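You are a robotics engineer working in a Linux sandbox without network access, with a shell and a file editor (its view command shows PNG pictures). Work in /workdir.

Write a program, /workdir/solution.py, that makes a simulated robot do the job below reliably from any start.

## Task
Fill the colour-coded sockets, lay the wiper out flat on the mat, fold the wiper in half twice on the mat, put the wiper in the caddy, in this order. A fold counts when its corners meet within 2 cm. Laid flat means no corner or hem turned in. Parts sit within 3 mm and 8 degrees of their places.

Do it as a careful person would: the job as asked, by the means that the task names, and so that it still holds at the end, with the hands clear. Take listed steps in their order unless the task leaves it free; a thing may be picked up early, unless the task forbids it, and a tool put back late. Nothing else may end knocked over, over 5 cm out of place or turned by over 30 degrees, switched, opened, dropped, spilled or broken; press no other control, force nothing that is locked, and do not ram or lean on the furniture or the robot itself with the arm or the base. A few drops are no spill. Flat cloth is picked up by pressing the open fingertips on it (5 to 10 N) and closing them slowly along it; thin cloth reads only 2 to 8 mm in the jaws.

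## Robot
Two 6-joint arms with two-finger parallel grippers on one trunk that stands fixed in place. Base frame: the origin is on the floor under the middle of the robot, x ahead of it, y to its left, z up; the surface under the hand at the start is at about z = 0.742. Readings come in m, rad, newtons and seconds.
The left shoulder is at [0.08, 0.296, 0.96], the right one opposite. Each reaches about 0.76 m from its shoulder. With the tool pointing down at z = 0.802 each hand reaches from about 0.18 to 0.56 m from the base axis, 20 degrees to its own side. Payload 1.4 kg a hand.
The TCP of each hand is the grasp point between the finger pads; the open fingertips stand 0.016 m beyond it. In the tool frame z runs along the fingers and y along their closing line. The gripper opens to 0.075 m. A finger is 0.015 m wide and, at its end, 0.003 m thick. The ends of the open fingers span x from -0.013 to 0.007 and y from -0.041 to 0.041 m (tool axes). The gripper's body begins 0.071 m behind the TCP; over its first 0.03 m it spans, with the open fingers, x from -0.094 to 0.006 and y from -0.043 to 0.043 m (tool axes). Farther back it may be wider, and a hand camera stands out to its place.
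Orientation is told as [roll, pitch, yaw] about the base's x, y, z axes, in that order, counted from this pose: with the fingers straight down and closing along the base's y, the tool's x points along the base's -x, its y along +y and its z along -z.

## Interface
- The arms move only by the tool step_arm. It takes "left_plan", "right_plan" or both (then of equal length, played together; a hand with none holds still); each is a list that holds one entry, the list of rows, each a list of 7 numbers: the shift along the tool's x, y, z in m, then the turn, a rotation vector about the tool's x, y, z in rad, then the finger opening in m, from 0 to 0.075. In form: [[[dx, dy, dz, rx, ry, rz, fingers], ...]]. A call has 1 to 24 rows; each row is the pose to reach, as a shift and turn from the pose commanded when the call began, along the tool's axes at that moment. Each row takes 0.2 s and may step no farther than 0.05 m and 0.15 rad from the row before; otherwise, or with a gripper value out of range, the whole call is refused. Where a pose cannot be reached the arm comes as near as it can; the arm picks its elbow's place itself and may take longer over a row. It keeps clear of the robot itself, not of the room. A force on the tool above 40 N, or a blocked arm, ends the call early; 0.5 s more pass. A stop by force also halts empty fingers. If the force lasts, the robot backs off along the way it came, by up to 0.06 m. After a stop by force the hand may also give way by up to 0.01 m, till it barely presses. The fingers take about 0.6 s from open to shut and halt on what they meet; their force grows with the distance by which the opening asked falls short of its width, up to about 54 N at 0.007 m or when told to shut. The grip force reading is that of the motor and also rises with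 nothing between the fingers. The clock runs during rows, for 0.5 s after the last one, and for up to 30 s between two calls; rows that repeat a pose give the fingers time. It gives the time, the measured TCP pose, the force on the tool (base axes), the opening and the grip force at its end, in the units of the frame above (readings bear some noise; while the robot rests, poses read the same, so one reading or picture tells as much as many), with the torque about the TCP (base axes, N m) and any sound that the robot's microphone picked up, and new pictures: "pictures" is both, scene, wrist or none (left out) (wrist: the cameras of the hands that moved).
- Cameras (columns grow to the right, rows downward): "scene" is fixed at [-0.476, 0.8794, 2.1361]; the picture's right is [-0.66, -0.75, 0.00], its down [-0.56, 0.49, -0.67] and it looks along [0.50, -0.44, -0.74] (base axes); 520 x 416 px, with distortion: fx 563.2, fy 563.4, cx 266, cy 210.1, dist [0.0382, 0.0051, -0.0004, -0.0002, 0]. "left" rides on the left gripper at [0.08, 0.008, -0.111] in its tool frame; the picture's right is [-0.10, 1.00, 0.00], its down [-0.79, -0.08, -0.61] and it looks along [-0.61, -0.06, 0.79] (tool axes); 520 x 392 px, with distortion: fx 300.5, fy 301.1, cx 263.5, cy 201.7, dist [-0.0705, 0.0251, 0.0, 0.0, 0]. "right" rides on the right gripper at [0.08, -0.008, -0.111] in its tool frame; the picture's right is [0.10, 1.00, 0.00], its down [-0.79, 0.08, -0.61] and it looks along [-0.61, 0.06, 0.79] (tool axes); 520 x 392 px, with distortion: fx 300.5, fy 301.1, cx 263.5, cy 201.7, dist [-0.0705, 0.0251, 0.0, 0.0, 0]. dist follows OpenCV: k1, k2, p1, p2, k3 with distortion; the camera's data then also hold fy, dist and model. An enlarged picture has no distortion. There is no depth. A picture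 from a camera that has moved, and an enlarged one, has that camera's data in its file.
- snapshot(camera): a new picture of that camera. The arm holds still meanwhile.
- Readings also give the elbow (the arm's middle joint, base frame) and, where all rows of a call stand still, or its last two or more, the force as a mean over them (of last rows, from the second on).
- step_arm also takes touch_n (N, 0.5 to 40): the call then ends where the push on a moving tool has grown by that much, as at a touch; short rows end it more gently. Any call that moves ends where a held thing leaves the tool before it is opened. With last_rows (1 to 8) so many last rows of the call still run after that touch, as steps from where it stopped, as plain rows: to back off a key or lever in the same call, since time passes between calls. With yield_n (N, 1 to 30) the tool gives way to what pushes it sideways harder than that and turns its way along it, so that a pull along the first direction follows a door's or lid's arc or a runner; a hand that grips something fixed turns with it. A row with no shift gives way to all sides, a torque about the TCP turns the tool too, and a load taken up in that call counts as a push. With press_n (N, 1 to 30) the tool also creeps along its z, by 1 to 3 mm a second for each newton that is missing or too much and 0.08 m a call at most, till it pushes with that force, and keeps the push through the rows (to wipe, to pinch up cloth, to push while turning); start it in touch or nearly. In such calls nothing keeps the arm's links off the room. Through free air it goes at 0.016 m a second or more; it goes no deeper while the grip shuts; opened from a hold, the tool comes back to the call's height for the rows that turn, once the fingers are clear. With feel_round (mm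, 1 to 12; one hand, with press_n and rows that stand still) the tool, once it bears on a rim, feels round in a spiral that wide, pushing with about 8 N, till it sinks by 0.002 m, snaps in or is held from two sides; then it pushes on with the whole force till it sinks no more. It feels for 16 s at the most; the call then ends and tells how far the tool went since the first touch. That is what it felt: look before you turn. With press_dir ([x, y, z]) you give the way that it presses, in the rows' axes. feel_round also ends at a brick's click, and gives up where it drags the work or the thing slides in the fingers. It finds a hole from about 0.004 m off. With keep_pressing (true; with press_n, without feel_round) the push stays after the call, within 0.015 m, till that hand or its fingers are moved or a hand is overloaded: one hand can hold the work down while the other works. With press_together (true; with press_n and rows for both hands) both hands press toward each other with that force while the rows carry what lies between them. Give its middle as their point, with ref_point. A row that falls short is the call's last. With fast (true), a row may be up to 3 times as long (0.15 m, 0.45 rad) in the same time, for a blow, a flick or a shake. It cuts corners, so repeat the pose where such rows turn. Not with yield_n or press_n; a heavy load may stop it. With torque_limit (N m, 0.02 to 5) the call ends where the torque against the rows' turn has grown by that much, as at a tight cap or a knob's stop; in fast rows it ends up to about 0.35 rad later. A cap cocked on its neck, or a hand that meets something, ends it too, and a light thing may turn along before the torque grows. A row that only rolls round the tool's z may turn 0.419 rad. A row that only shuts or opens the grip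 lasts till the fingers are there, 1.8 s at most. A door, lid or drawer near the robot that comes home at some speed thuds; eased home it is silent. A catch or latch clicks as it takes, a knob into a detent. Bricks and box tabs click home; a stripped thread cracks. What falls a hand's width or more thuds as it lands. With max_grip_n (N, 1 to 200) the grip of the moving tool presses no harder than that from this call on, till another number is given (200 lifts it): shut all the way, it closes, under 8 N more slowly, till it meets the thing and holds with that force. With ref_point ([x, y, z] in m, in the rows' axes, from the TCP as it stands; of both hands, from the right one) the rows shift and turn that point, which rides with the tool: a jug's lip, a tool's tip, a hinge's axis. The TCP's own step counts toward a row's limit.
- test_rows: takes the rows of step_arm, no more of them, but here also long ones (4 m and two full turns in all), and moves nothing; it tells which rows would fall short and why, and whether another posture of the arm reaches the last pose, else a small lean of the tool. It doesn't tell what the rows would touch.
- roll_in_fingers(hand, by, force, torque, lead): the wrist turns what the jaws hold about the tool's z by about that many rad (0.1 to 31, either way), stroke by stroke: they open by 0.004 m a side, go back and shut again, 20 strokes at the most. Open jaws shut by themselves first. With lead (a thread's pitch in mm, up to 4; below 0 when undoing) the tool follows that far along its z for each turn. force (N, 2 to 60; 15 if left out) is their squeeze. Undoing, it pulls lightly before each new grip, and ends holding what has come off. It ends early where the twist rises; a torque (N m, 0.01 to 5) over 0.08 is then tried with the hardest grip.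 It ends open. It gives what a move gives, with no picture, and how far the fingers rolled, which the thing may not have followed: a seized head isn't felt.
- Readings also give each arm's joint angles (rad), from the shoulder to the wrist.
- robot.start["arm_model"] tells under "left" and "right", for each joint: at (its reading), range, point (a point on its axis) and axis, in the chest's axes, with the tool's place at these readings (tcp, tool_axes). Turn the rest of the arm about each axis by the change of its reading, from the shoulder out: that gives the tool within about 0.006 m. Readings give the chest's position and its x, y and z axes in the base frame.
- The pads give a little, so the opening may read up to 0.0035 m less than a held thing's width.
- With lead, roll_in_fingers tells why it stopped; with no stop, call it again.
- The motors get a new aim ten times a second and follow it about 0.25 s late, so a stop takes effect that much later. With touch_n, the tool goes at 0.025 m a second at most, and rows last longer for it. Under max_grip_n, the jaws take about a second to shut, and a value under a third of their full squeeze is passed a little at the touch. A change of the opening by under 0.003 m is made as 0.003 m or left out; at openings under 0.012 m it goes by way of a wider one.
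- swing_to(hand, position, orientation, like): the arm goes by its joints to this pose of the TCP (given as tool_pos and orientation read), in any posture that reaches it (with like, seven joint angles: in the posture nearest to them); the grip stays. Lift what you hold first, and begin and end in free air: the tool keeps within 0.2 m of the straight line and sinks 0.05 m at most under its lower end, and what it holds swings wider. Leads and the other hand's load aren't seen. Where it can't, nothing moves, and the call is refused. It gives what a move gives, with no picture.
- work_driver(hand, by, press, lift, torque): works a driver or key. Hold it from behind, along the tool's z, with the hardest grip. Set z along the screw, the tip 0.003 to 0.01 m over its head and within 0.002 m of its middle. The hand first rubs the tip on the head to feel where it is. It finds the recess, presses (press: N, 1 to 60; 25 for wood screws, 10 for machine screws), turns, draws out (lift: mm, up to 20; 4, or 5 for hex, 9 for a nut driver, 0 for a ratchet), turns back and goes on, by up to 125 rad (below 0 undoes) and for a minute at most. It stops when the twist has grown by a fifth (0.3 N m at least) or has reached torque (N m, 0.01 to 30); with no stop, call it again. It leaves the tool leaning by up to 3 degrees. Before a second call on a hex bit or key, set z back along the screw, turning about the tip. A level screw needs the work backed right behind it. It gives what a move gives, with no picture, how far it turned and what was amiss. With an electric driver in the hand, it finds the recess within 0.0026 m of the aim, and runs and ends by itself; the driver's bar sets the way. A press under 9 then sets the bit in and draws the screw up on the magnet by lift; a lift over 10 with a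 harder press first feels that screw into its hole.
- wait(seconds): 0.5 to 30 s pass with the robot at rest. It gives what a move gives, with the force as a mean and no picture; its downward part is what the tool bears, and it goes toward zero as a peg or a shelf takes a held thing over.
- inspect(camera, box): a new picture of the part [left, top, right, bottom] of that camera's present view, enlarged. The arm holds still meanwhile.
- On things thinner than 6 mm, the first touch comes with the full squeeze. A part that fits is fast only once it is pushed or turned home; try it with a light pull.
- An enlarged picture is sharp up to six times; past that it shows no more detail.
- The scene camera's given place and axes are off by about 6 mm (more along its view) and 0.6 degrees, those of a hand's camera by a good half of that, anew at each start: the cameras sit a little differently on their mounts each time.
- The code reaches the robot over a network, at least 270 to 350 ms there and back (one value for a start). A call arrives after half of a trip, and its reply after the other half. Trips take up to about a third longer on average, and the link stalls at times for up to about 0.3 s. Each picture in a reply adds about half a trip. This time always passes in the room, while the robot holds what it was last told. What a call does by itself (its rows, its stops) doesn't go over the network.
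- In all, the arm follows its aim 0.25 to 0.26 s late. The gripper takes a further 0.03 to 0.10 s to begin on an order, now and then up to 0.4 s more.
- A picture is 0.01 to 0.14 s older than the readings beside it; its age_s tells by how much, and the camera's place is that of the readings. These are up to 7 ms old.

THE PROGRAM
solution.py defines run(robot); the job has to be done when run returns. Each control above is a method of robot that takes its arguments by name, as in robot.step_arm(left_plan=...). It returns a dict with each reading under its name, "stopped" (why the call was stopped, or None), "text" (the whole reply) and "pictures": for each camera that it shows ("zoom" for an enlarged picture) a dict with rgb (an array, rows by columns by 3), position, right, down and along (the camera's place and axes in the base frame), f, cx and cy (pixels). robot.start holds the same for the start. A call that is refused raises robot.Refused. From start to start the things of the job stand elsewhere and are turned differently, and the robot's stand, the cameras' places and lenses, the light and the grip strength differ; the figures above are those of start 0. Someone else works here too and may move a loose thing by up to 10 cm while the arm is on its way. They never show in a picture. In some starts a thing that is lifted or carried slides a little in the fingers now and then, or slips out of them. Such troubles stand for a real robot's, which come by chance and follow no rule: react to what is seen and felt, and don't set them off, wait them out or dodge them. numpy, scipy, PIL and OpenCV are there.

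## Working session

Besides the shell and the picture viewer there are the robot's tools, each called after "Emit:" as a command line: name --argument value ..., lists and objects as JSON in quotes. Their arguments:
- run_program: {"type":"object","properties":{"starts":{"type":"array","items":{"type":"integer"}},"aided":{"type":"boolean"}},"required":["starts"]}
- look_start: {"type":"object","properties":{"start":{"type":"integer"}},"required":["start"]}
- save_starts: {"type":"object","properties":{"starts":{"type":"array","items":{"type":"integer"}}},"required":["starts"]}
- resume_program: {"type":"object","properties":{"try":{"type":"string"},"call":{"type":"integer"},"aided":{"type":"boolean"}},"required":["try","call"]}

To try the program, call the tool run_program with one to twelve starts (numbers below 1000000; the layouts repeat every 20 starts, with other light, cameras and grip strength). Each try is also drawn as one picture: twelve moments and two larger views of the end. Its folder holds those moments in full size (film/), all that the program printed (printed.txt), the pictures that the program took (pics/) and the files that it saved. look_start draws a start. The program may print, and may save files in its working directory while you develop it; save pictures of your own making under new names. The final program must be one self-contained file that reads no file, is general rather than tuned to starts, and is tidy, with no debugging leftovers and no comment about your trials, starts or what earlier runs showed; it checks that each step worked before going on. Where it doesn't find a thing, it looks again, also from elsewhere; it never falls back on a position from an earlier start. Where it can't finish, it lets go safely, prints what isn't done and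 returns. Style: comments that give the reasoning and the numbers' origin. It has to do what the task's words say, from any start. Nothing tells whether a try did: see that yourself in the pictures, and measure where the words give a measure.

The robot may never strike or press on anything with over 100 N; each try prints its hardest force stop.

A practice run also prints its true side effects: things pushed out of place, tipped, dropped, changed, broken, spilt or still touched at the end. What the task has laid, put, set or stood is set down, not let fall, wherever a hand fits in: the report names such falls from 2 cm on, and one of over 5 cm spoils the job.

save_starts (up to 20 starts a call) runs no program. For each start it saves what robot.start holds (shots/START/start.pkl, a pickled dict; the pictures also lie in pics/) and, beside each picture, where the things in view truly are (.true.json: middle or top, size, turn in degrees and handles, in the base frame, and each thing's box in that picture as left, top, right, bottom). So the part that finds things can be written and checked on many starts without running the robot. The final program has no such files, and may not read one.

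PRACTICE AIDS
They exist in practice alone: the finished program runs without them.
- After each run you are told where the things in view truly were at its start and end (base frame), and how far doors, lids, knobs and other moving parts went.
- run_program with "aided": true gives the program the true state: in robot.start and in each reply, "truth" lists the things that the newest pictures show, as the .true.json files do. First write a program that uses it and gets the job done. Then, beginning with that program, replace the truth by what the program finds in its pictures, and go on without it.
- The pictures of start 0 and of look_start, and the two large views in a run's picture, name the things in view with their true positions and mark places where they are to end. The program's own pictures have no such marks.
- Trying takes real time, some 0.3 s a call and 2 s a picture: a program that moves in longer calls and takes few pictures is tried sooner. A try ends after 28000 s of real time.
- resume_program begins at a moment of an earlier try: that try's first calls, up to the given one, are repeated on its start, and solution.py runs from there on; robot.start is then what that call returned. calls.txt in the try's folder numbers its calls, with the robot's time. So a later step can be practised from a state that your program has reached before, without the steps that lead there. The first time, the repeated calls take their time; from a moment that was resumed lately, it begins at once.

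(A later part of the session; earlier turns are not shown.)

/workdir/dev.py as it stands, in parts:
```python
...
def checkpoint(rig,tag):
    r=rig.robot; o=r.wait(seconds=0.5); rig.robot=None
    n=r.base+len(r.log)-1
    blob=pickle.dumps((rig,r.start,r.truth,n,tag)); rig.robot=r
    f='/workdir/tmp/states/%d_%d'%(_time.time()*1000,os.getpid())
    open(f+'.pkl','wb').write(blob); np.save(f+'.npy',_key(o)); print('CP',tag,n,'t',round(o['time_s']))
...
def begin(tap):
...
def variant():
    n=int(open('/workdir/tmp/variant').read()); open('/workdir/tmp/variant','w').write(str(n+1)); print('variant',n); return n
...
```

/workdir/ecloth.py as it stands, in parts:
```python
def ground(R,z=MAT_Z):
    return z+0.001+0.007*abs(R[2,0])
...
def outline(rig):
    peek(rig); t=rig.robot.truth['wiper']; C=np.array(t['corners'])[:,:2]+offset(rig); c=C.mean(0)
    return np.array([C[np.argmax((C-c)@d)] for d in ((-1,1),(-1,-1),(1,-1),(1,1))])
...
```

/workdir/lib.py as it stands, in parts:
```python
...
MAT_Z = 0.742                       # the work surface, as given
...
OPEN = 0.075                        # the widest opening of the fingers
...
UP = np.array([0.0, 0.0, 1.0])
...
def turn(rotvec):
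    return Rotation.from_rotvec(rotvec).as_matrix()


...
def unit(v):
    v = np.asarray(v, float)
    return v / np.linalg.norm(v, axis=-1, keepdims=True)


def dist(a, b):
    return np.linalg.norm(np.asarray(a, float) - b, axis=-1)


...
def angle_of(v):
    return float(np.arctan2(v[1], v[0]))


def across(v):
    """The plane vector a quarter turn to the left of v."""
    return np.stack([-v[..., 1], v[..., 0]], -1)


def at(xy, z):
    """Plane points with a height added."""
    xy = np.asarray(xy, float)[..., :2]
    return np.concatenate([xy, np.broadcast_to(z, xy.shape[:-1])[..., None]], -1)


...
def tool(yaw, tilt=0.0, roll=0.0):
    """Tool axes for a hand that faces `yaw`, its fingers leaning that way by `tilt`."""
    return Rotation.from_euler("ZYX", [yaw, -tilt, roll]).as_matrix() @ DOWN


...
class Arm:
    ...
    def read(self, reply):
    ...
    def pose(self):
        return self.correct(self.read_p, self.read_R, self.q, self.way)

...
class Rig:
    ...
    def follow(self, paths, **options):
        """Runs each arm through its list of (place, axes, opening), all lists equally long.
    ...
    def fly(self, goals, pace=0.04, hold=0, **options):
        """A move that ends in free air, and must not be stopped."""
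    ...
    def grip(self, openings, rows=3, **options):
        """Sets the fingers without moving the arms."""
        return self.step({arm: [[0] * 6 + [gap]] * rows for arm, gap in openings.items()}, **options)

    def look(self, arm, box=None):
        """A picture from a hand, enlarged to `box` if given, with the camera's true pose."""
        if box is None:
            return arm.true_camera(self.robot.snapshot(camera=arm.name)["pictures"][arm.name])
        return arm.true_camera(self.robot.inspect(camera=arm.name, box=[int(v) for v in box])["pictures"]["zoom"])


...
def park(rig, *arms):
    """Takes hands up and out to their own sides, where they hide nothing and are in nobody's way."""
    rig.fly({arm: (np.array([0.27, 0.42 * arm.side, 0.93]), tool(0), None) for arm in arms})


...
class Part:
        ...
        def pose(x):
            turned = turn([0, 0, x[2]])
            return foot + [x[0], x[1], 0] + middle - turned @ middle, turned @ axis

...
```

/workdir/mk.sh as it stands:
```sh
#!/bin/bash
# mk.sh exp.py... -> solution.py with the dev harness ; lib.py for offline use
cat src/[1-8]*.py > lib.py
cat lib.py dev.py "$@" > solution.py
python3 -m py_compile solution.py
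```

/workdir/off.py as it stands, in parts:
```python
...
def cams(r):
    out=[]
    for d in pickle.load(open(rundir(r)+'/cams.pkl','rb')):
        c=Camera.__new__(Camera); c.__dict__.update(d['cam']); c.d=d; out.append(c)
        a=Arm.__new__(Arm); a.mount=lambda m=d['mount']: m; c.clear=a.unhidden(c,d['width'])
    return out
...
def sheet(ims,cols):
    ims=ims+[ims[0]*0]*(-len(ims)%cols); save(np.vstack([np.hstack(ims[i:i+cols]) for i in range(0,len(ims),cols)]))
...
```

View /workdir/tmp/a.png

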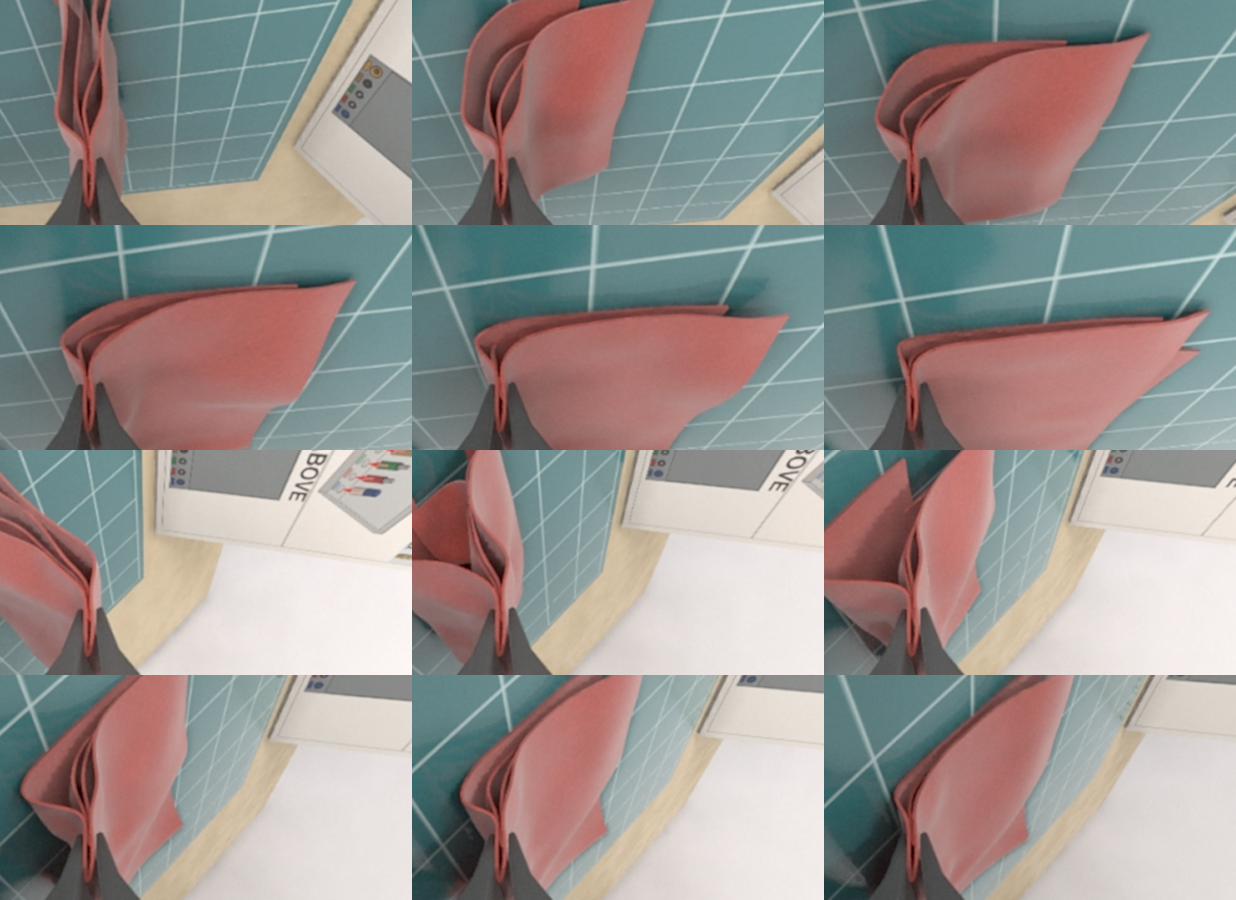

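```bash
cd /workdir && cat > e12.py <<'E'
def corners(rig):
    rig.robot.inspect(camera='scene',box=[200,150,320,250]); W=np.array(rig.robot.truth['wiper']['own_corners']); return W[[3,0,1,2]]*1000
def experiment(tap):
    rig=begin(tap); r,l=rig.right,rig.left
    for F,g0,tilt,i0,m in TRIALS:
        C=outline(rig); a,b=(C[0]+C[3])/2,(C[1]+C[2])/2; n=unit(a-b); u=-across(n); W0=corners(rig)
        G={l:(a-n*i0,tool(angle_of(-n),tilt)),r:(b+n*0.025,tool(angle_of(n),1.0-tilt))}
        rig.fly({a:(at(xy,0.79),R,g0) for a,(xy,R) in G.items()})
        rig.fly({a:(at(xy,ground(R)+0.01),R,g0) for a,(xy,R) in G.items()},pace=0.015)
        P={}; Q={}
        for a,(xy,R) in G.items():
            p=at(xy+0.7*(xy-a.pose[0][:2]),ground(R)); f=F if a is l else 11
            P[a]=[(p,R,g0,f*s) for s in (0,0.3,0.6,1,1)]+[(p,R,g0*(1-s),f) for s in np.linspace(0,1,m+1)[1:]]+[(p,R,0,f)]*3
            Q[a]=[(p,R,g0*s,f) for s in np.linspace(0,1,m+1)[1:]]+[(p,R,g0,f*s) for s in (1,1,0.5,0)]+[(at(p,0.78),R,g0)]
        s=rig.follow(P); W=corners(rig); rig.look(l); w=l.width,r.width; fz=l.force[2]; z=l.pose[0][2]-MAT_Z
        rig.follow(Q); W1=corners(rig)
        print((F,g0,tilt,i0,m),'Fz',fz,'z',round(z*1e3),'w',np.round(np.array(w)*1e3,1),'in ob ib it ot',((W-W0)[:,0]*[1,1,-1,-1]).round(),'after',((W1-W0)[:,0]*[1,1,-1,-1]).round(),s or '')
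TRIALS=[(22,0.05,0.5,0.02,10),(13,0.05,0.5,0.02,10),(22,0.072,0.5,0.02,14),(6,0.072,0.5,0.02,14),(13,0.072,0.5,0.02,30),(13,0.072,0.5,0.02,5),(13,0.072,0.5,0.008,14),(13,0.072,0.2,0.02,14),(13,0.072,0.7,0.02,14)]
E
./mk.sh ecloth.py e12.py
```

```text
(no output)
```

Emit:
resume_program --try "021_start0" --call 93 --aided true

```text
start 0: the program ran to its end; ended at 353 s after 83 calls; force stops 0; side effects: none; picture: runs/042_start0/film.png
truly, at the start (base frame, m): oil dropper middle [0.234, 0.334, 0.782], turned 131.0 degrees; tip brush middle [0.233, 0.413, 0.776], turned 118.0 degrees; green gauge middle [0.215, 0.179, 0.773], turned -56.0 degrees; red gauge middle [0.249, 0.243, 0.773], turned -59.0 degrees; wax stick middle [0.323, 0.478, 0.771], turned -139.0 degrees; wiper middle [0.451, -0.362, 0.742], its own corners [[0.273, -0.248, 0.744], [0.298, -0.513, 0.742], [0.635, -0.481, 0.741], [0.603, -0.205, 0.743]], 99% lying open; mat top [0.42, -0.07, 0.742], turned -90.0 degrees; caddy top [0.488, 0.275, 0.744], turned -90.0 degrees; caddy middle [0.46, 0.275, 0.752], turned -90.0 degrees
truly, at the end (base frame, m): oil dropper middle [0.234, 0.334, 0.782], turned 131.0 degrees; tip brush middle [0.233, 0.413, 0.776], turned 118.0 degrees; red gauge middle [0.249, 0.243, 0.773], turned -59.0 degrees; wax stick middle [0.323, 0.478, 0.771], turned -139.0 degrees; wiper middle [0.41, -0.035, 0.745], its own corners [[0.278, 0.049, 0.743], [0.555, 0.021, 0.743], [0.556, 0.022, 0.745], [0.291, 0.056, 0.743]], 48% lying open; mat top [0.42, -0.07, 0.742], turned -90.0 degrees; caddy top [0.488, 0.275, 0.744], turned -90.0 degrees; caddy middle [0.46, 0.275, 0.752], turned -90.0 degrees; leaflet middle [0.769, 0.01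, 0.873], turned -90.0 degrees
(22, 0.05, 0.5, 0.02, 10) Fz 21.9 z 2 w [3.8 5.8] in ob ib it ot [15. 14. 15. 16.] after [-2. -3.  4.  5.] 
(13, 0.05, 0.5, 0.02, 10) Fz 14.0 z 4 w [5.5 3.1] in ob ib it ot [13. 13. 15. 14.] after [-5. -3.  2.  2.] 
(22, 0.072, 0.5, 0.02, 14) Fz 2.5 z 6 w [62.4 61.7] in ob ib it ot [7. 6. 7. 7.] after [11. 10. -0. -0.] stopped in row 7 (left hand): the held thing left the tool; the commanded pose is now the measured one
(6, 0.072, 0.5, 0.02, 14) Fz 7.0 z 5 w [6.  3.6] in ob ib it ot [36. 27. 23. 23.] after [ 5. -5. -5. -6.] 
(13, 0.072, 0.5, 0.02, 30) Fz 0.2 z 7 w [11.  11.5] in ob ib it ot [35. 33. 22. 20.] after [ 6.  5. -1. -3.] stopped in row 6 (left hand): the held thing left the tool; the commanded pose is now the measured one
(13, 0.072, 0.5, 0.02, 5) Fz 15.3 z 3 w [8.6 3.4] in ob ib it ot [34. 31. 25. 25.] after [ 7.  4. -8. -7.] 
(13, 0.072, 0.5, 0.008, 14) Fz 13.7 z 3 w [8.6 5. ] in ob ib it ot [35. 34. 24. 26.] after [ 6.  6. -7. -5.] 
(13, 0.072, 0.2, 0.02, 14) Fz 14.1 z 2 w [8.4 3.1] in ob ib it ot [32. 32. 27. 26.] after [ 5.  6. -6. -7.] 
(13, 0.072, 0.7, 0.02, 14) Fz 14.1 z 4 w [8.4 4.3] in ob ib it ot [36. 35. 24. 24.] after [ 7.  6. -6. -6.]
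```

```bash
cd /workdir && python3 - <<'E'
from off import *
C=[c for c in cams('last') if c.d['arm']=='left']
sheet([np.clip(255*(cv2.resize(c.rgb[90:220,170:350],None,fx=1.4,fy=1.4,interpolation=cv2.INTER_CUBIC)/255.)**0.7,0,255) for c in C],5)
E
```

```text
(no output)
```

View /workdir/tmp/a.png

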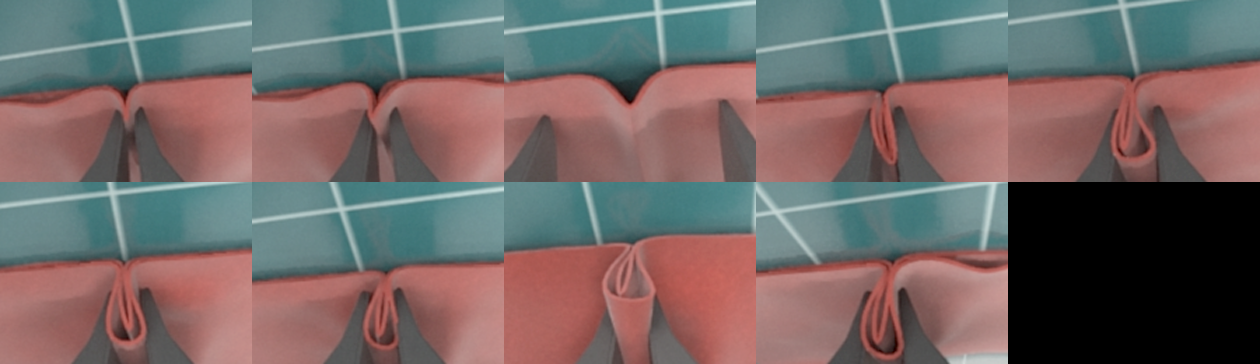

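```bash
cd /workdir && for r in runs/02[2-9]* runs/03[0-3]*; do grep -q "^folded\|^preroll" $r/printed.txt && { echo $r; grep -h "^pinch\|^folded\|^down\|^preroll\|^base" $r/printed.txt | sed 's/(\[[^]]*\], //g; s/sides.*//' | cut -c1-130; }; done
```

```text
runs/023_start0
pinch None [0.005), 0.0043)]
folded [[415, 60, 2], [427, 52, 1], [433, 53, 1], [399, 67, 2]] top 34 0.25 
runs/024_start0
pinch None [0.0038), 0.0034)]
folded [[415, 47, 1], [423, 52, 1], [425, 56, 2], [397, 57, 2]] top 41 0.24 
runs/025_start0
pinch None [0.007), 0.0043)]
down [[429, 48, 2], [431, 50, 3], [429, 56, 5], [418, 53, 1]] top 32 0.22 
folded [[425, 49, 3], [420, 51, 4], [418, 55, 5], [415, 54, 1]] top 27 0.25 
runs/026_start0
pinch None [0.0067), 0.0041)]
down [[424, 54, 2], [435, 49, 1], [432, 54, 3], [409, 60, 2]] top 31 0.23 
folded [[422, 56, 2], [434, 51, 1], [432, 54, 3], [407, 61, 2]] top 30 0.25 
runs/029_start0
pinch None [0.0082), 0.0036)]
pinched [[278, 55, 1], [515, 39, 1], [511, 47, 2], [277, 60, 3]] top 22 0.45 
down [[434, 45, 6], [515, 40, 1], [510, 47, 2], [430, 47, 7]] top 30 0.26 
folded [[444, 47, 9], [519, 39, 1], [515, 47, 2], [466, 49, 22]] top 22 0.27 
runs/030_start0
pinch stopped in row 9 (left hand): the held thing left the tool; the commanded pose is now the measured one [0.0137), 0.0137)]
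pinched [[285, 51, 3], [524, 41, 1], [523, 46, 2], [284, 57, 4]] top 27 0.46 
down [[462, 42, 7], [519, 40, 1], [518, 45, 2], [461, 43, 8]] top 30 0.27 
folded [[525, 37, 19], [569, 37, 1], [567, 42, 2], [543, 41, 21]] top 21 0.28 
runs/031_start0
pinch None [0.0053), 0.0048)]
base len [-10.   1.  -1.   0.] splay [-36. -24. -15.   0.] x [-51. -26. -23.   0.] y [12.  4.  0.  0.] 
preroll len [-9.  2. -1.  0.] splay [-37. -17. -12.   0.] x [-22.  -2.  -2.   0.] y [ 6.  3. -4.  0.] 
preroll steep len [-7.  1.  0.  0.] splay [-28. -15.  -4.   0.] x [-26. -13.  -7.   0.] y [ 5.  5. -2.  0.] 
```

```bash
cd /workdir && cat > e13.py <<'E'
def corners(rig):
    rig.robot.inspect(camera='scene',box=[200,150,320,250]); W=np.array(rig.robot.truth['wiper']['own_corners']); return W[[3,0,1,2]]*1000
def show(rig,tag):
    W=corners(rig); print(tag,'x',(W[:3,0]-W[3,0]).round(),'y',(W[:3,1]-W[3,1]).round(),'z',(W[:,2]-742).round(),'max',round(dist(W[:,None],W).max()),'top',round((rig.robot.truth['wiper']['top_z']-MAT_Z)*1e3))
def pinch5(rig,G,g0,F):
    rig.fly({a:(at(xy,0.775),R,g0) for a,(xy,R) in G.items()})
    rig.fly({a:(at(xy,ground(R)+0.01),R,g0) for a,(xy,R) in G.items()},pace=0.015)
    S={a:(at(xy+0.7*(xy-a.pose[0][:2]),ground(R)),R) for a,(xy,R) in G.items()}; g=g0
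    for _ in range(5):
        s=rig.follow({a:[(*S[a],g,F*k) for k in (0,0.3,0.6,1,1)]+[(*S[a],w,F) for w in np.linspace(g,0,int(g/0.0052)+2)[1:]]+[(*S[a],0,F)]*3 for a in G})
        if not s: break
        print('stop',s[:30],[a.force[2] for a in G]); g=min(a.width for a in G)
    return S
def unpinch(rig,S,g0,F):
    rig.follow({a:[(*S[a],w,F) for w in np.linspace(0,g0,11)[1:]]+[(*S[a],g0,F*k) for k in (1,0.5,0)]+[(at(S[a][0],0.775),S[a][1],g0)] for a in S})
def experiment(tap):
    rig=begin(tap); r,l=rig.right,rig.left
    v=variant(); roll,zend,early,travel=VAR[v]
    g0,F,tilt,i0,i1=0.072,13,0.5,0.015,0.025
    for k in range(4):
        C=outline(rig); a,b=(C[0]+C[3])/2,(C[1]+C[2])/2; n=unit(a-b); u=-across(n)
        G={l:(a-n*i0,tool(angle_of(-n),tilt)),r:(b+n*i1,tool(angle_of(n),tilt))}; d=-u; pre=-0.10*d
        S=pinch5(rig,G,g0,F); print('w',l.width,r.width); rig.look(l)
        if l.width>0.0062 or k==3: break
        unpinch(rig,S,g0,F)
    rig.follow({a:[(*S[a],0,F*k) for k in (0.5,0)] for a in S})
    H=0.13; ax=np.cross(UP,at(d,0))
    def poly(pts,step=0.012):
        pts=np.array(pts,float); rows=[]
        for a,b in zip(pts,pts[1:]):
            m=int(max(dist(a[:2],b[:2])/step,abs(a[2]-b[2])/0.1))+1; rows+=list(np.linspace(a,b,m+1)[1:])
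        return {a:[(at(xy+pre+d*s,MAT_Z+h),turn(ax*ro)@R,0) for s,h,ro in rows] for a,(xy,R) in G.items()}
    rig.fly({a:(at(xy,MAT_Z+H),R,0) for a,(xy,R) in G.items()},pace=0.012)
    rig.fly({a:(at(xy+pre,MAT_Z+H),R,0) for a,(xy,R) in G.items()},pace=0.02,hold=2); show(rig,'up'); rig.look(l)
    P=poly([(0,H,0),(0.08,0.05,roll*early),(0.125,0.025,roll),(0.15,zend,roll),(travel,zend,roll)])
    s=rig.follow(P); show(rig,'down'+(s or '')); rig.look(l)
    rig.grip({a:0.028 for a in G},rows=3); rig.look(l)
    rig.fly({a:(P[a][-1][0]+at(d*0.055,0.045),P[a][-1][1],None) for a in G},pace=0.012)
    rig.fly({a:(at(P[a][-1][0][:2]+d*0.03+n*a.side*0.03,0.85),G[a][1],None) for a in G}); show(rig,'end')
    park(rig,l); rig.fly({r:(at(C.mean(0)+[-0.06,0],0.88),tool(0.3),OPEN)}); rig.look(r); checkpoint(rig,'fold2')
VAR=[(0.75,0.015,0.3,0.18),(0.75,0.015,1,0.18),(0.75,0.02,0,0.18)]
E
echo 0 > tmp/variant; ./mk.sh ecloth.py e13.py
```

```text
(no output)
```

Emit:
resume_program --try "021_start0" --call 93 --aided true

```text
start 0: the program ran to its end; ended at 187 s after 16 calls; force stops 0; side effects: none; picture: runs/043_start0/film.png
truly, at the start (base frame, m): oil dropper middle [0.234, 0.334, 0.782], turned 131.0 degrees; tip brush middle [0.233, 0.413, 0.776], turned 118.0 degrees; green gauge middle [0.215, 0.179, 0.773], turned -56.0 degrees; red gauge middle [0.249, 0.243, 0.773], turned -59.0 degrees; wax stick middle [0.323, 0.478, 0.771], turned -139.0 degrees; wiper middle [0.451, -0.362, 0.742], its own corners [[0.273, -0.248, 0.744], [0.298, -0.513, 0.742], [0.635, -0.481, 0.741], [0.603, -0.205, 0.743]], 99% lying open; mat top [0.42, -0.07, 0.742], turned -90.0 degrees; caddy top [0.488, 0.275, 0.744], turned -90.0 degrees;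 caddy middle [0.46, 0.275, 0.752], turned -90.0 degrees
truly, at the end (base frame, m): oil dropper middle [0.234, 0.334, 0.782], turned 131.0 degrees; tip brush middle [0.233, 0.413, 0.776], turned 118.0 degrees; green gauge middle [0.215, 0.179, 0.773], turned -56.0 degrees; red gauge middle [0.249, 0.243, 0.773], turned -59.0 degrees; wax stick middle [0.323, 0.478, 0.771], turned -139.0 degrees; wiper middle [0.35, -0.017, 0.748], its own corners [[0.428, 0.053, 0.743], [0.423, 0.051, 0.745], [0.414, 0.066, 0.744], [0.393, 0.07, 0.744]], 26% lying open; mat top [0.42, -0.07, 0.742], turned -90.0 degrees; caddy top [0.488, 0.275, 0.744], turned -90.0 degrees; caddy middle [0.46, 0.275, 0.752], turned -90.0 degrees
variant 0
w 0.0067 0.005
up x [-22.  -8.  -4.] y [  5.  -8. -14.] z [38. 14. 21. 29.] max 31 top 158
down x [-19.  14.   9.] y [  3. -12. -15.] z [2. 1. 3. 2.] max 36 top 35
Traceback (most recent call last):
  File "solution.py", line 1450, in run
    try: experiment(tap)
         ~~~~~~~~~~^^^^^
  File "solution.py", line 1561, in experiment
    rig.fly({a:(P[a][-1][0]+at(d*0.055,0.045),P[a][-1][1],None) for a in G},pace=0.012)
    ~~~~~~~^^^^^^^^^^^^^^^^^^^^^^^^^^^^^^^^^^^^^^^^^^^^^^^^^^^^^^^^^^^^^^^^^^^^^^^^^^^^
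  File "solution.py", line 546, in fly
    raise Unfinished(f"a move was cut short: {stopped}")
<run_path>.Unfinished: a move was cut short: a row fell short
```

Emit:
resume_program --try "021_start0" --call 93 --aided true

```text
start 0: the program ran to its end; ended at 279 s after 39 calls; force stops 0; side effects: shift cloth is still touched; picture: runs/044_start0/film.png
truly, at the start (base frame, m): oil dropper middle [0.234, 0.334, 0.782], turned 131.0 degrees; tip brush middle [0.233, 0.413, 0.776], turned 118.0 degrees; green gauge middle [0.215, 0.179, 0.773], turned -56.0 degrees; red gauge middle [0.249, 0.243, 0.773], turned -59.0 degrees; wax stick middle [0.323, 0.478, 0.771], turned -139.0 degrees; wiper middle [0.451, -0.362, 0.742], its own corners [[0.273, -0.248, 0.744], [0.298, -0.513, 0.742], [0.635, -0.481, 0.741], [0.603, -0.205, 0.743]], 99% lying open; mat top [0.42, -0.07, 0.742], turned -90.0 degrees; caddy top [0.488, 0.275, 0.744], turned -90.0 degrees; caddy middle [0.46, 0.275, 0.752], turned -90.0 degrees
truly, at the end (base frame, m): oil dropper middle [0.234, 0.334, 0.782], turned 131.0 degrees; tip brush middle [0.233, 0.413, 0.776], turned 118.0 degrees; green gauge middle [0.215, 0.179, 0.773], turned -56.0 degrees; red gauge middle [0.249, 0.243, 0.773], turned -59.0 degrees; wax stick middle [0.323, 0.478, 0.771], turned -139.0 degrees; wiper middle [0.341, -0.023, 0.749], its own corners [[0.418, 0.047, 0.743], [0.42, 0.047, 0.744], [0.414, 0.023, 0.747], [0.381, 0.072, 0.747]], 26% lying open; mat top [0.42, -0.07, 0.742], turned -90.0 degrees; caddy top [0.488, 0.275, 0.744], turned -90.0 degrees; caddy middle [0.46, 0.275, 0.752], turned -90.0 degrees
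variant 1
stop stopped in row 15 (left hand): [np.float64(-0.5), np.float64(0.1)]
w 0.0043 0.0046
stop stopped in row 17 (left hand): [np.float64(0.3), np.float64(0.8)]
w 0.0053 0.0034
stop stopped in row 16 (right hand) [np.float64(-0.6), np.float64(0.4)]
w 0.0048 0.0031
w 0.0074 0.0046
up x [-42. -15.   0.] y [33. 27. 26.] z [54. 19. 17. 19.] max 64 top 158
down x [-35.   3.   6.] y [48. 24. 24.] z [5. 1. 2. 5.] max 59 top 35
Traceback (most recent call last):
  File "solution.py", line 1450, in run
    try: experiment(tap)
         ~~~~~~~~~~^^^^^
  File "solution.py", line 1561, in experiment
    rig.fly({a:(P[a][-1][0]+at(d*0.055,0.045),P[a][-1][1],None) for a in G},pace=0.012)
    ~~~~~~~^^^^^^^^^^^^^^^^^^^^^^^^^^^^^^^^^^^^^^^^^^^^^^^^^^^^^^^^^^^^^^^^^^^^^^^^^^^^
  File "solution.py", line 546, in fly
    raise Unfinished(f"a move was cut short: {stopped}")
<run_path>.Unfinished: a move was cut short: a row fell short
```

Emit:
resume_program --try "021_start0" --call 93 --aided true

```text
start 0: the program ran to its end; ended at 183 s after 16 calls; force stops 0; side effects: none; picture: runs/045_start0/film.png
truly, at the start (base frame, m): oil dropper middle [0.234, 0.334, 0.782], turned 131.0 degrees; tip brush middle [0.233, 0.413, 0.776], turned 118.0 degrees; green gauge middle [0.215, 0.179, 0.773], turned -56.0 degrees; red gauge middle [0.249, 0.243, 0.773], turned -59.0 degrees; wax stick middle [0.323, 0.478, 0.771], turned -139.0 degrees; wiper middle [0.451, -0.362, 0.742], its own corners [[0.273, -0.248, 0.744], [0.298, -0.513, 0.742], [0.635, -0.481, 0.741], [0.603, -0.205, 0.743]], 99% lying open; mat top [0.42, -0.07, 0.742], turned -90.0 degrees; caddy top [0.488, 0.275, 0.744], turned -90.0 degrees; caddy middle [0.46, 0.275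, 0.752], turned -90.0 degrees
truly, at the end (base frame, m): oil dropper middle [0.234, 0.334, 0.782], turned 131.0 degrees; tip brush middle [0.233, 0.413, 0.776], turned 118.0 degrees; green gauge middle [0.215, 0.179, 0.773], turned -56.0 degrees; red gauge middle [0.249, 0.243, 0.773], turned -59.0 degrees; wax stick middle [0.323, 0.478, 0.771], turned -139.0 degrees; wiper middle [0.346, -0.018, 0.747], its own corners [[0.42, 0.054, 0.743], [0.423, 0.052, 0.744], [0.414, 0.063, 0.747], [0.405, 0.062, 0.744]], 26% lying open; mat top [0.42, -0.07, 0.742], turned -90.0 degrees; caddy top [0.488, 0.275, 0.744], turned -90.0 degrees; caddy middle [0.46, 0.275, 0.752], turned -90.0 degrees
variant 2
w 0.0086 0.0043
up x [-28.  -8.  -3.] y [ -3.  -7. -11.] z [28. 17. 18. 25.] max 28 top 147
down x [-9.  6.  9.] y [  0.  -9. -11.] z [2. 1. 2. 5.] max 21 top 33
Traceback (most recent call last):
  File "solution.py", line 1450, in run
    try: experiment(tap)
         ~~~~~~~~~~^^^^^
  File "solution.py", line 1561, in experiment
    rig.fly({a:(P[a][-1][0]+at(d*0.055,0.045),P[a][-1][1],None) for a in G},pace=0.012)
    ~~~~~~~^^^^^^^^^^^^^^^^^^^^^^^^^^^^^^^^^^^^^^^^^^^^^^^^^^^^^^^^^^^^^^^^^^^^^^^^^^^^
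  File "solution.py", line 546, in fly
    raise Unfinished(f"a move was cut short: {stopped}")
<run_path>.Unfinished: a move was cut short: a row fell short
```

```bash
cd /workdir && cat > v2.py <<'E'
from off import *
ims=[]
for r in sorted(glob.glob('runs/*'))[-int(sys.argv[1]):]:
    C=cams(r)[-5:]
    ims+=[np.clip(255*(cv2.resize(c.rgb[30:230,170:460] if c.d['arm']=='left' else c.rgb[:330,20:500],(255,176),interpolation=cv2.INTER_AREA)/255.)**0.7,0,255) for c in C]
sheet(ims,5)
E
python3 v2.py 3
```

```text
(no output)
```

View /workdir/tmp/a.png

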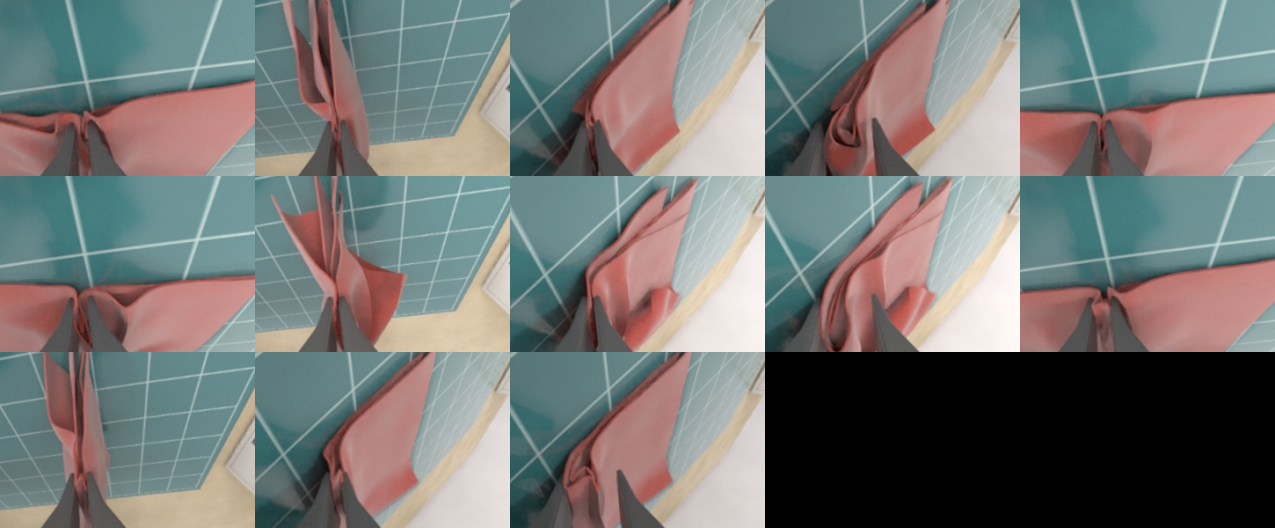

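```bash
cd /workdir && python3 - <<'E'
s=open('e13.py').read(); s=s[:s.index('def experiment')]
open('ecloth.py','a').write(s)
E
cat > e14.py <<'E'
def experiment(tap):
    rig=begin(tap); r,l=rig.right,rig.left
    F,g0=10,0.072
    for inset,gs in ((0.084,(0.045,0.02)),(0.035,(0.035,0.0))):
        C=outline(rig); a,b=(C[0]+C[3])/2,(C[1]+C[2])/2; n=unit(a-b); u=-across(n); W0=corners(rig)
        xy=b+n*inset; R=tool(angle_of(n),0.6)
        rig.fly({r:(at(xy,0.78),R,g0),l:(at(a+n*0.03,0.79),tool(angle_of(-n),0.7),OPEN)})
        rig.fly({r:(at(xy,ground(R)+0.01),R,g0),l:(at(a+n*0.03,0.765),tool(angle_of(-n),0.7),OPEN)},pace=0.015)
        p=at(xy+0.7*(xy-r.pose[0][:2]),ground(R)); g=g0
        rig.follow({r:[(p,R,g0,F*k) for k in (0,0.3,0.6,1,1)]})
        def rep(t,s=None): W=corners(rig); rig.look(l); print(t,s or '',r.width,'in',((W-W0)[:,0]*[1,1,-1,-1]).round(),'y',(W-W0)[:,1].round(),'top',round((rig.robot.truth['wiper']['top_z']-MAT_Z)*1e3))
        for g1 in gs:
            s=rig.follow({r:[(p,R,w,F) for w in np.linspace(g,g1,7)[1:]]+[(p,R,g1,F)]*2}); g=g1; rep(f'closed {g1}',s)
        if g>0:
            rig.follow({r:[(p,R,g,0),(p+0.004*UP,R,g)]}); rig.follow({r:[(p+0.006*UP,R,0.045),(p+0.008*UP,R,0.07),(p+0.03*UP,R,0.07),(p+0.05*UP,R,0.07)]}); rep('off')
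            rig.follow({r:[(p+0.02*UP,R,0.045),(p,R,0.045),(p,R,0.045,F/2),(p,R,0.045,F)]+[(p,R,w,F) for w in np.linspace(0.045,0.075,7)]+[(p,R,0.075,0),(p+0.03*UP,R,0.075)]}); rep('flat')
        else:
            for h in (0.02,0.04):
                s=rig.follow({r:[(p+h*UP,R,0)]*3}); rep(f'lift {h}',s)
E
./mk.sh ecloth.py e14.py
```

```text
(no output)
```

Emit:
resume_program --try "021_start0" --call 93 --aided true

```text
start 0: the program ran to its end; ended at 200 s after 35 calls; force stops 0; side effects: shift cloth is still touched; picture: runs/046_start0/film.png
truly, at the start (base frame, m): oil dropper middle [0.234, 0.334, 0.782], turned 131.0 degrees; tip brush middle [0.233, 0.413, 0.776], turned 118.0 degrees; green gauge middle [0.215, 0.179, 0.773], turned -56.0 degrees; red gauge middle [0.249, 0.243, 0.773], turned -59.0 degrees; wax stick middle [0.323, 0.478, 0.771], turned -139.0 degrees; wiper middle [0.451, -0.362, 0.742], its own corners [[0.273, -0.248, 0.744], [0.298, -0.513, 0.742], [0.635, -0.481, 0.741], [0.603, -0.205, 0.743]], 99% lying open; mat top [0.42, -0.07, 0.742], turned -90.0 degrees; caddy top [0.488, 0.275, 0.744], turned -90.0 degrees; caddy middle [0.46, 0.275, 0.752], turned -90.0 degrees
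truly, at the end (base frame, m): oil dropper middle [0.234, 0.334, 0.782], turned 131.0 degrees; tip brush middle [0.233, 0.413, 0.776], turned 118.0 degrees; green gauge middle [0.215, 0.179, 0.773], turned -56.0 degrees; red gauge middle [0.249, 0.243, 0.773], turned -59.0 degrees; wax stick middle [0.323, 0.478, 0.771], turned -139.0 degrees; wiper middle [0.39, -0.032, 0.754], its own corners [[0.261, 0.028, 0.743], [0.525, 0.023, 0.743], [0.524, 0.024, 0.744], [0.26, 0.031, 0.744]], 41% lying open; mat top [0.42, -0.07, 0.742], turned -90.0 degrees; caddy top [0.488, 0.275, 0.744], turned -90.0 degrees; caddy middle [0.46, 0.275, 0.752], turned -90.0 degrees; leaflet middle [0.769, 0.01, 0.873], turned -90.0 degrees
closed 0.045  0.0444 in [7. 7. 7. 7.] y [-7. -7. -6. -6.] top 28
closed 0.02  0.0194 in [13. 13. 15. 15.] y [-15. -14. -11. -11.] top 31
off  0.0701 in [ 7.  7. -5. -5.] y [-15. -14. -12. -12.] top 27
flat  0.0749 in [ 6.  5. -8. -7.] y [-4. -3.  0.  1.] top 15
closed 0.035  0.0336 in [2. 2. 2. 2.] y [-11. -11. -12. -13.] top 24
closed 0.0  0.0053 in [2. 2. 5. 5.] y [-25. -23. -23. -25.] top 28
lift 0.02  0.0036 in [0. 0. 7. 8.] y [-26. -24. -24. -26.] top 39
lift 0.04  0.0036 in [ 3.  4. 11. 12.] y [-35. -33. -25. -28.] top 61
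```

```bash
cd /workdir && python3 - <<'E'
from off import *
C=[c for c in cams('last') if c.d['arm']=='left']
sheet([np.clip(255*(cv2.resize(c.rgb[130:330,100:420],None,fx=1,fy=1,interpolation=cv2.INTER_CUBIC)/255.)**0.7,0,255) for c in C],4)
E
```

```text
(no output)
```

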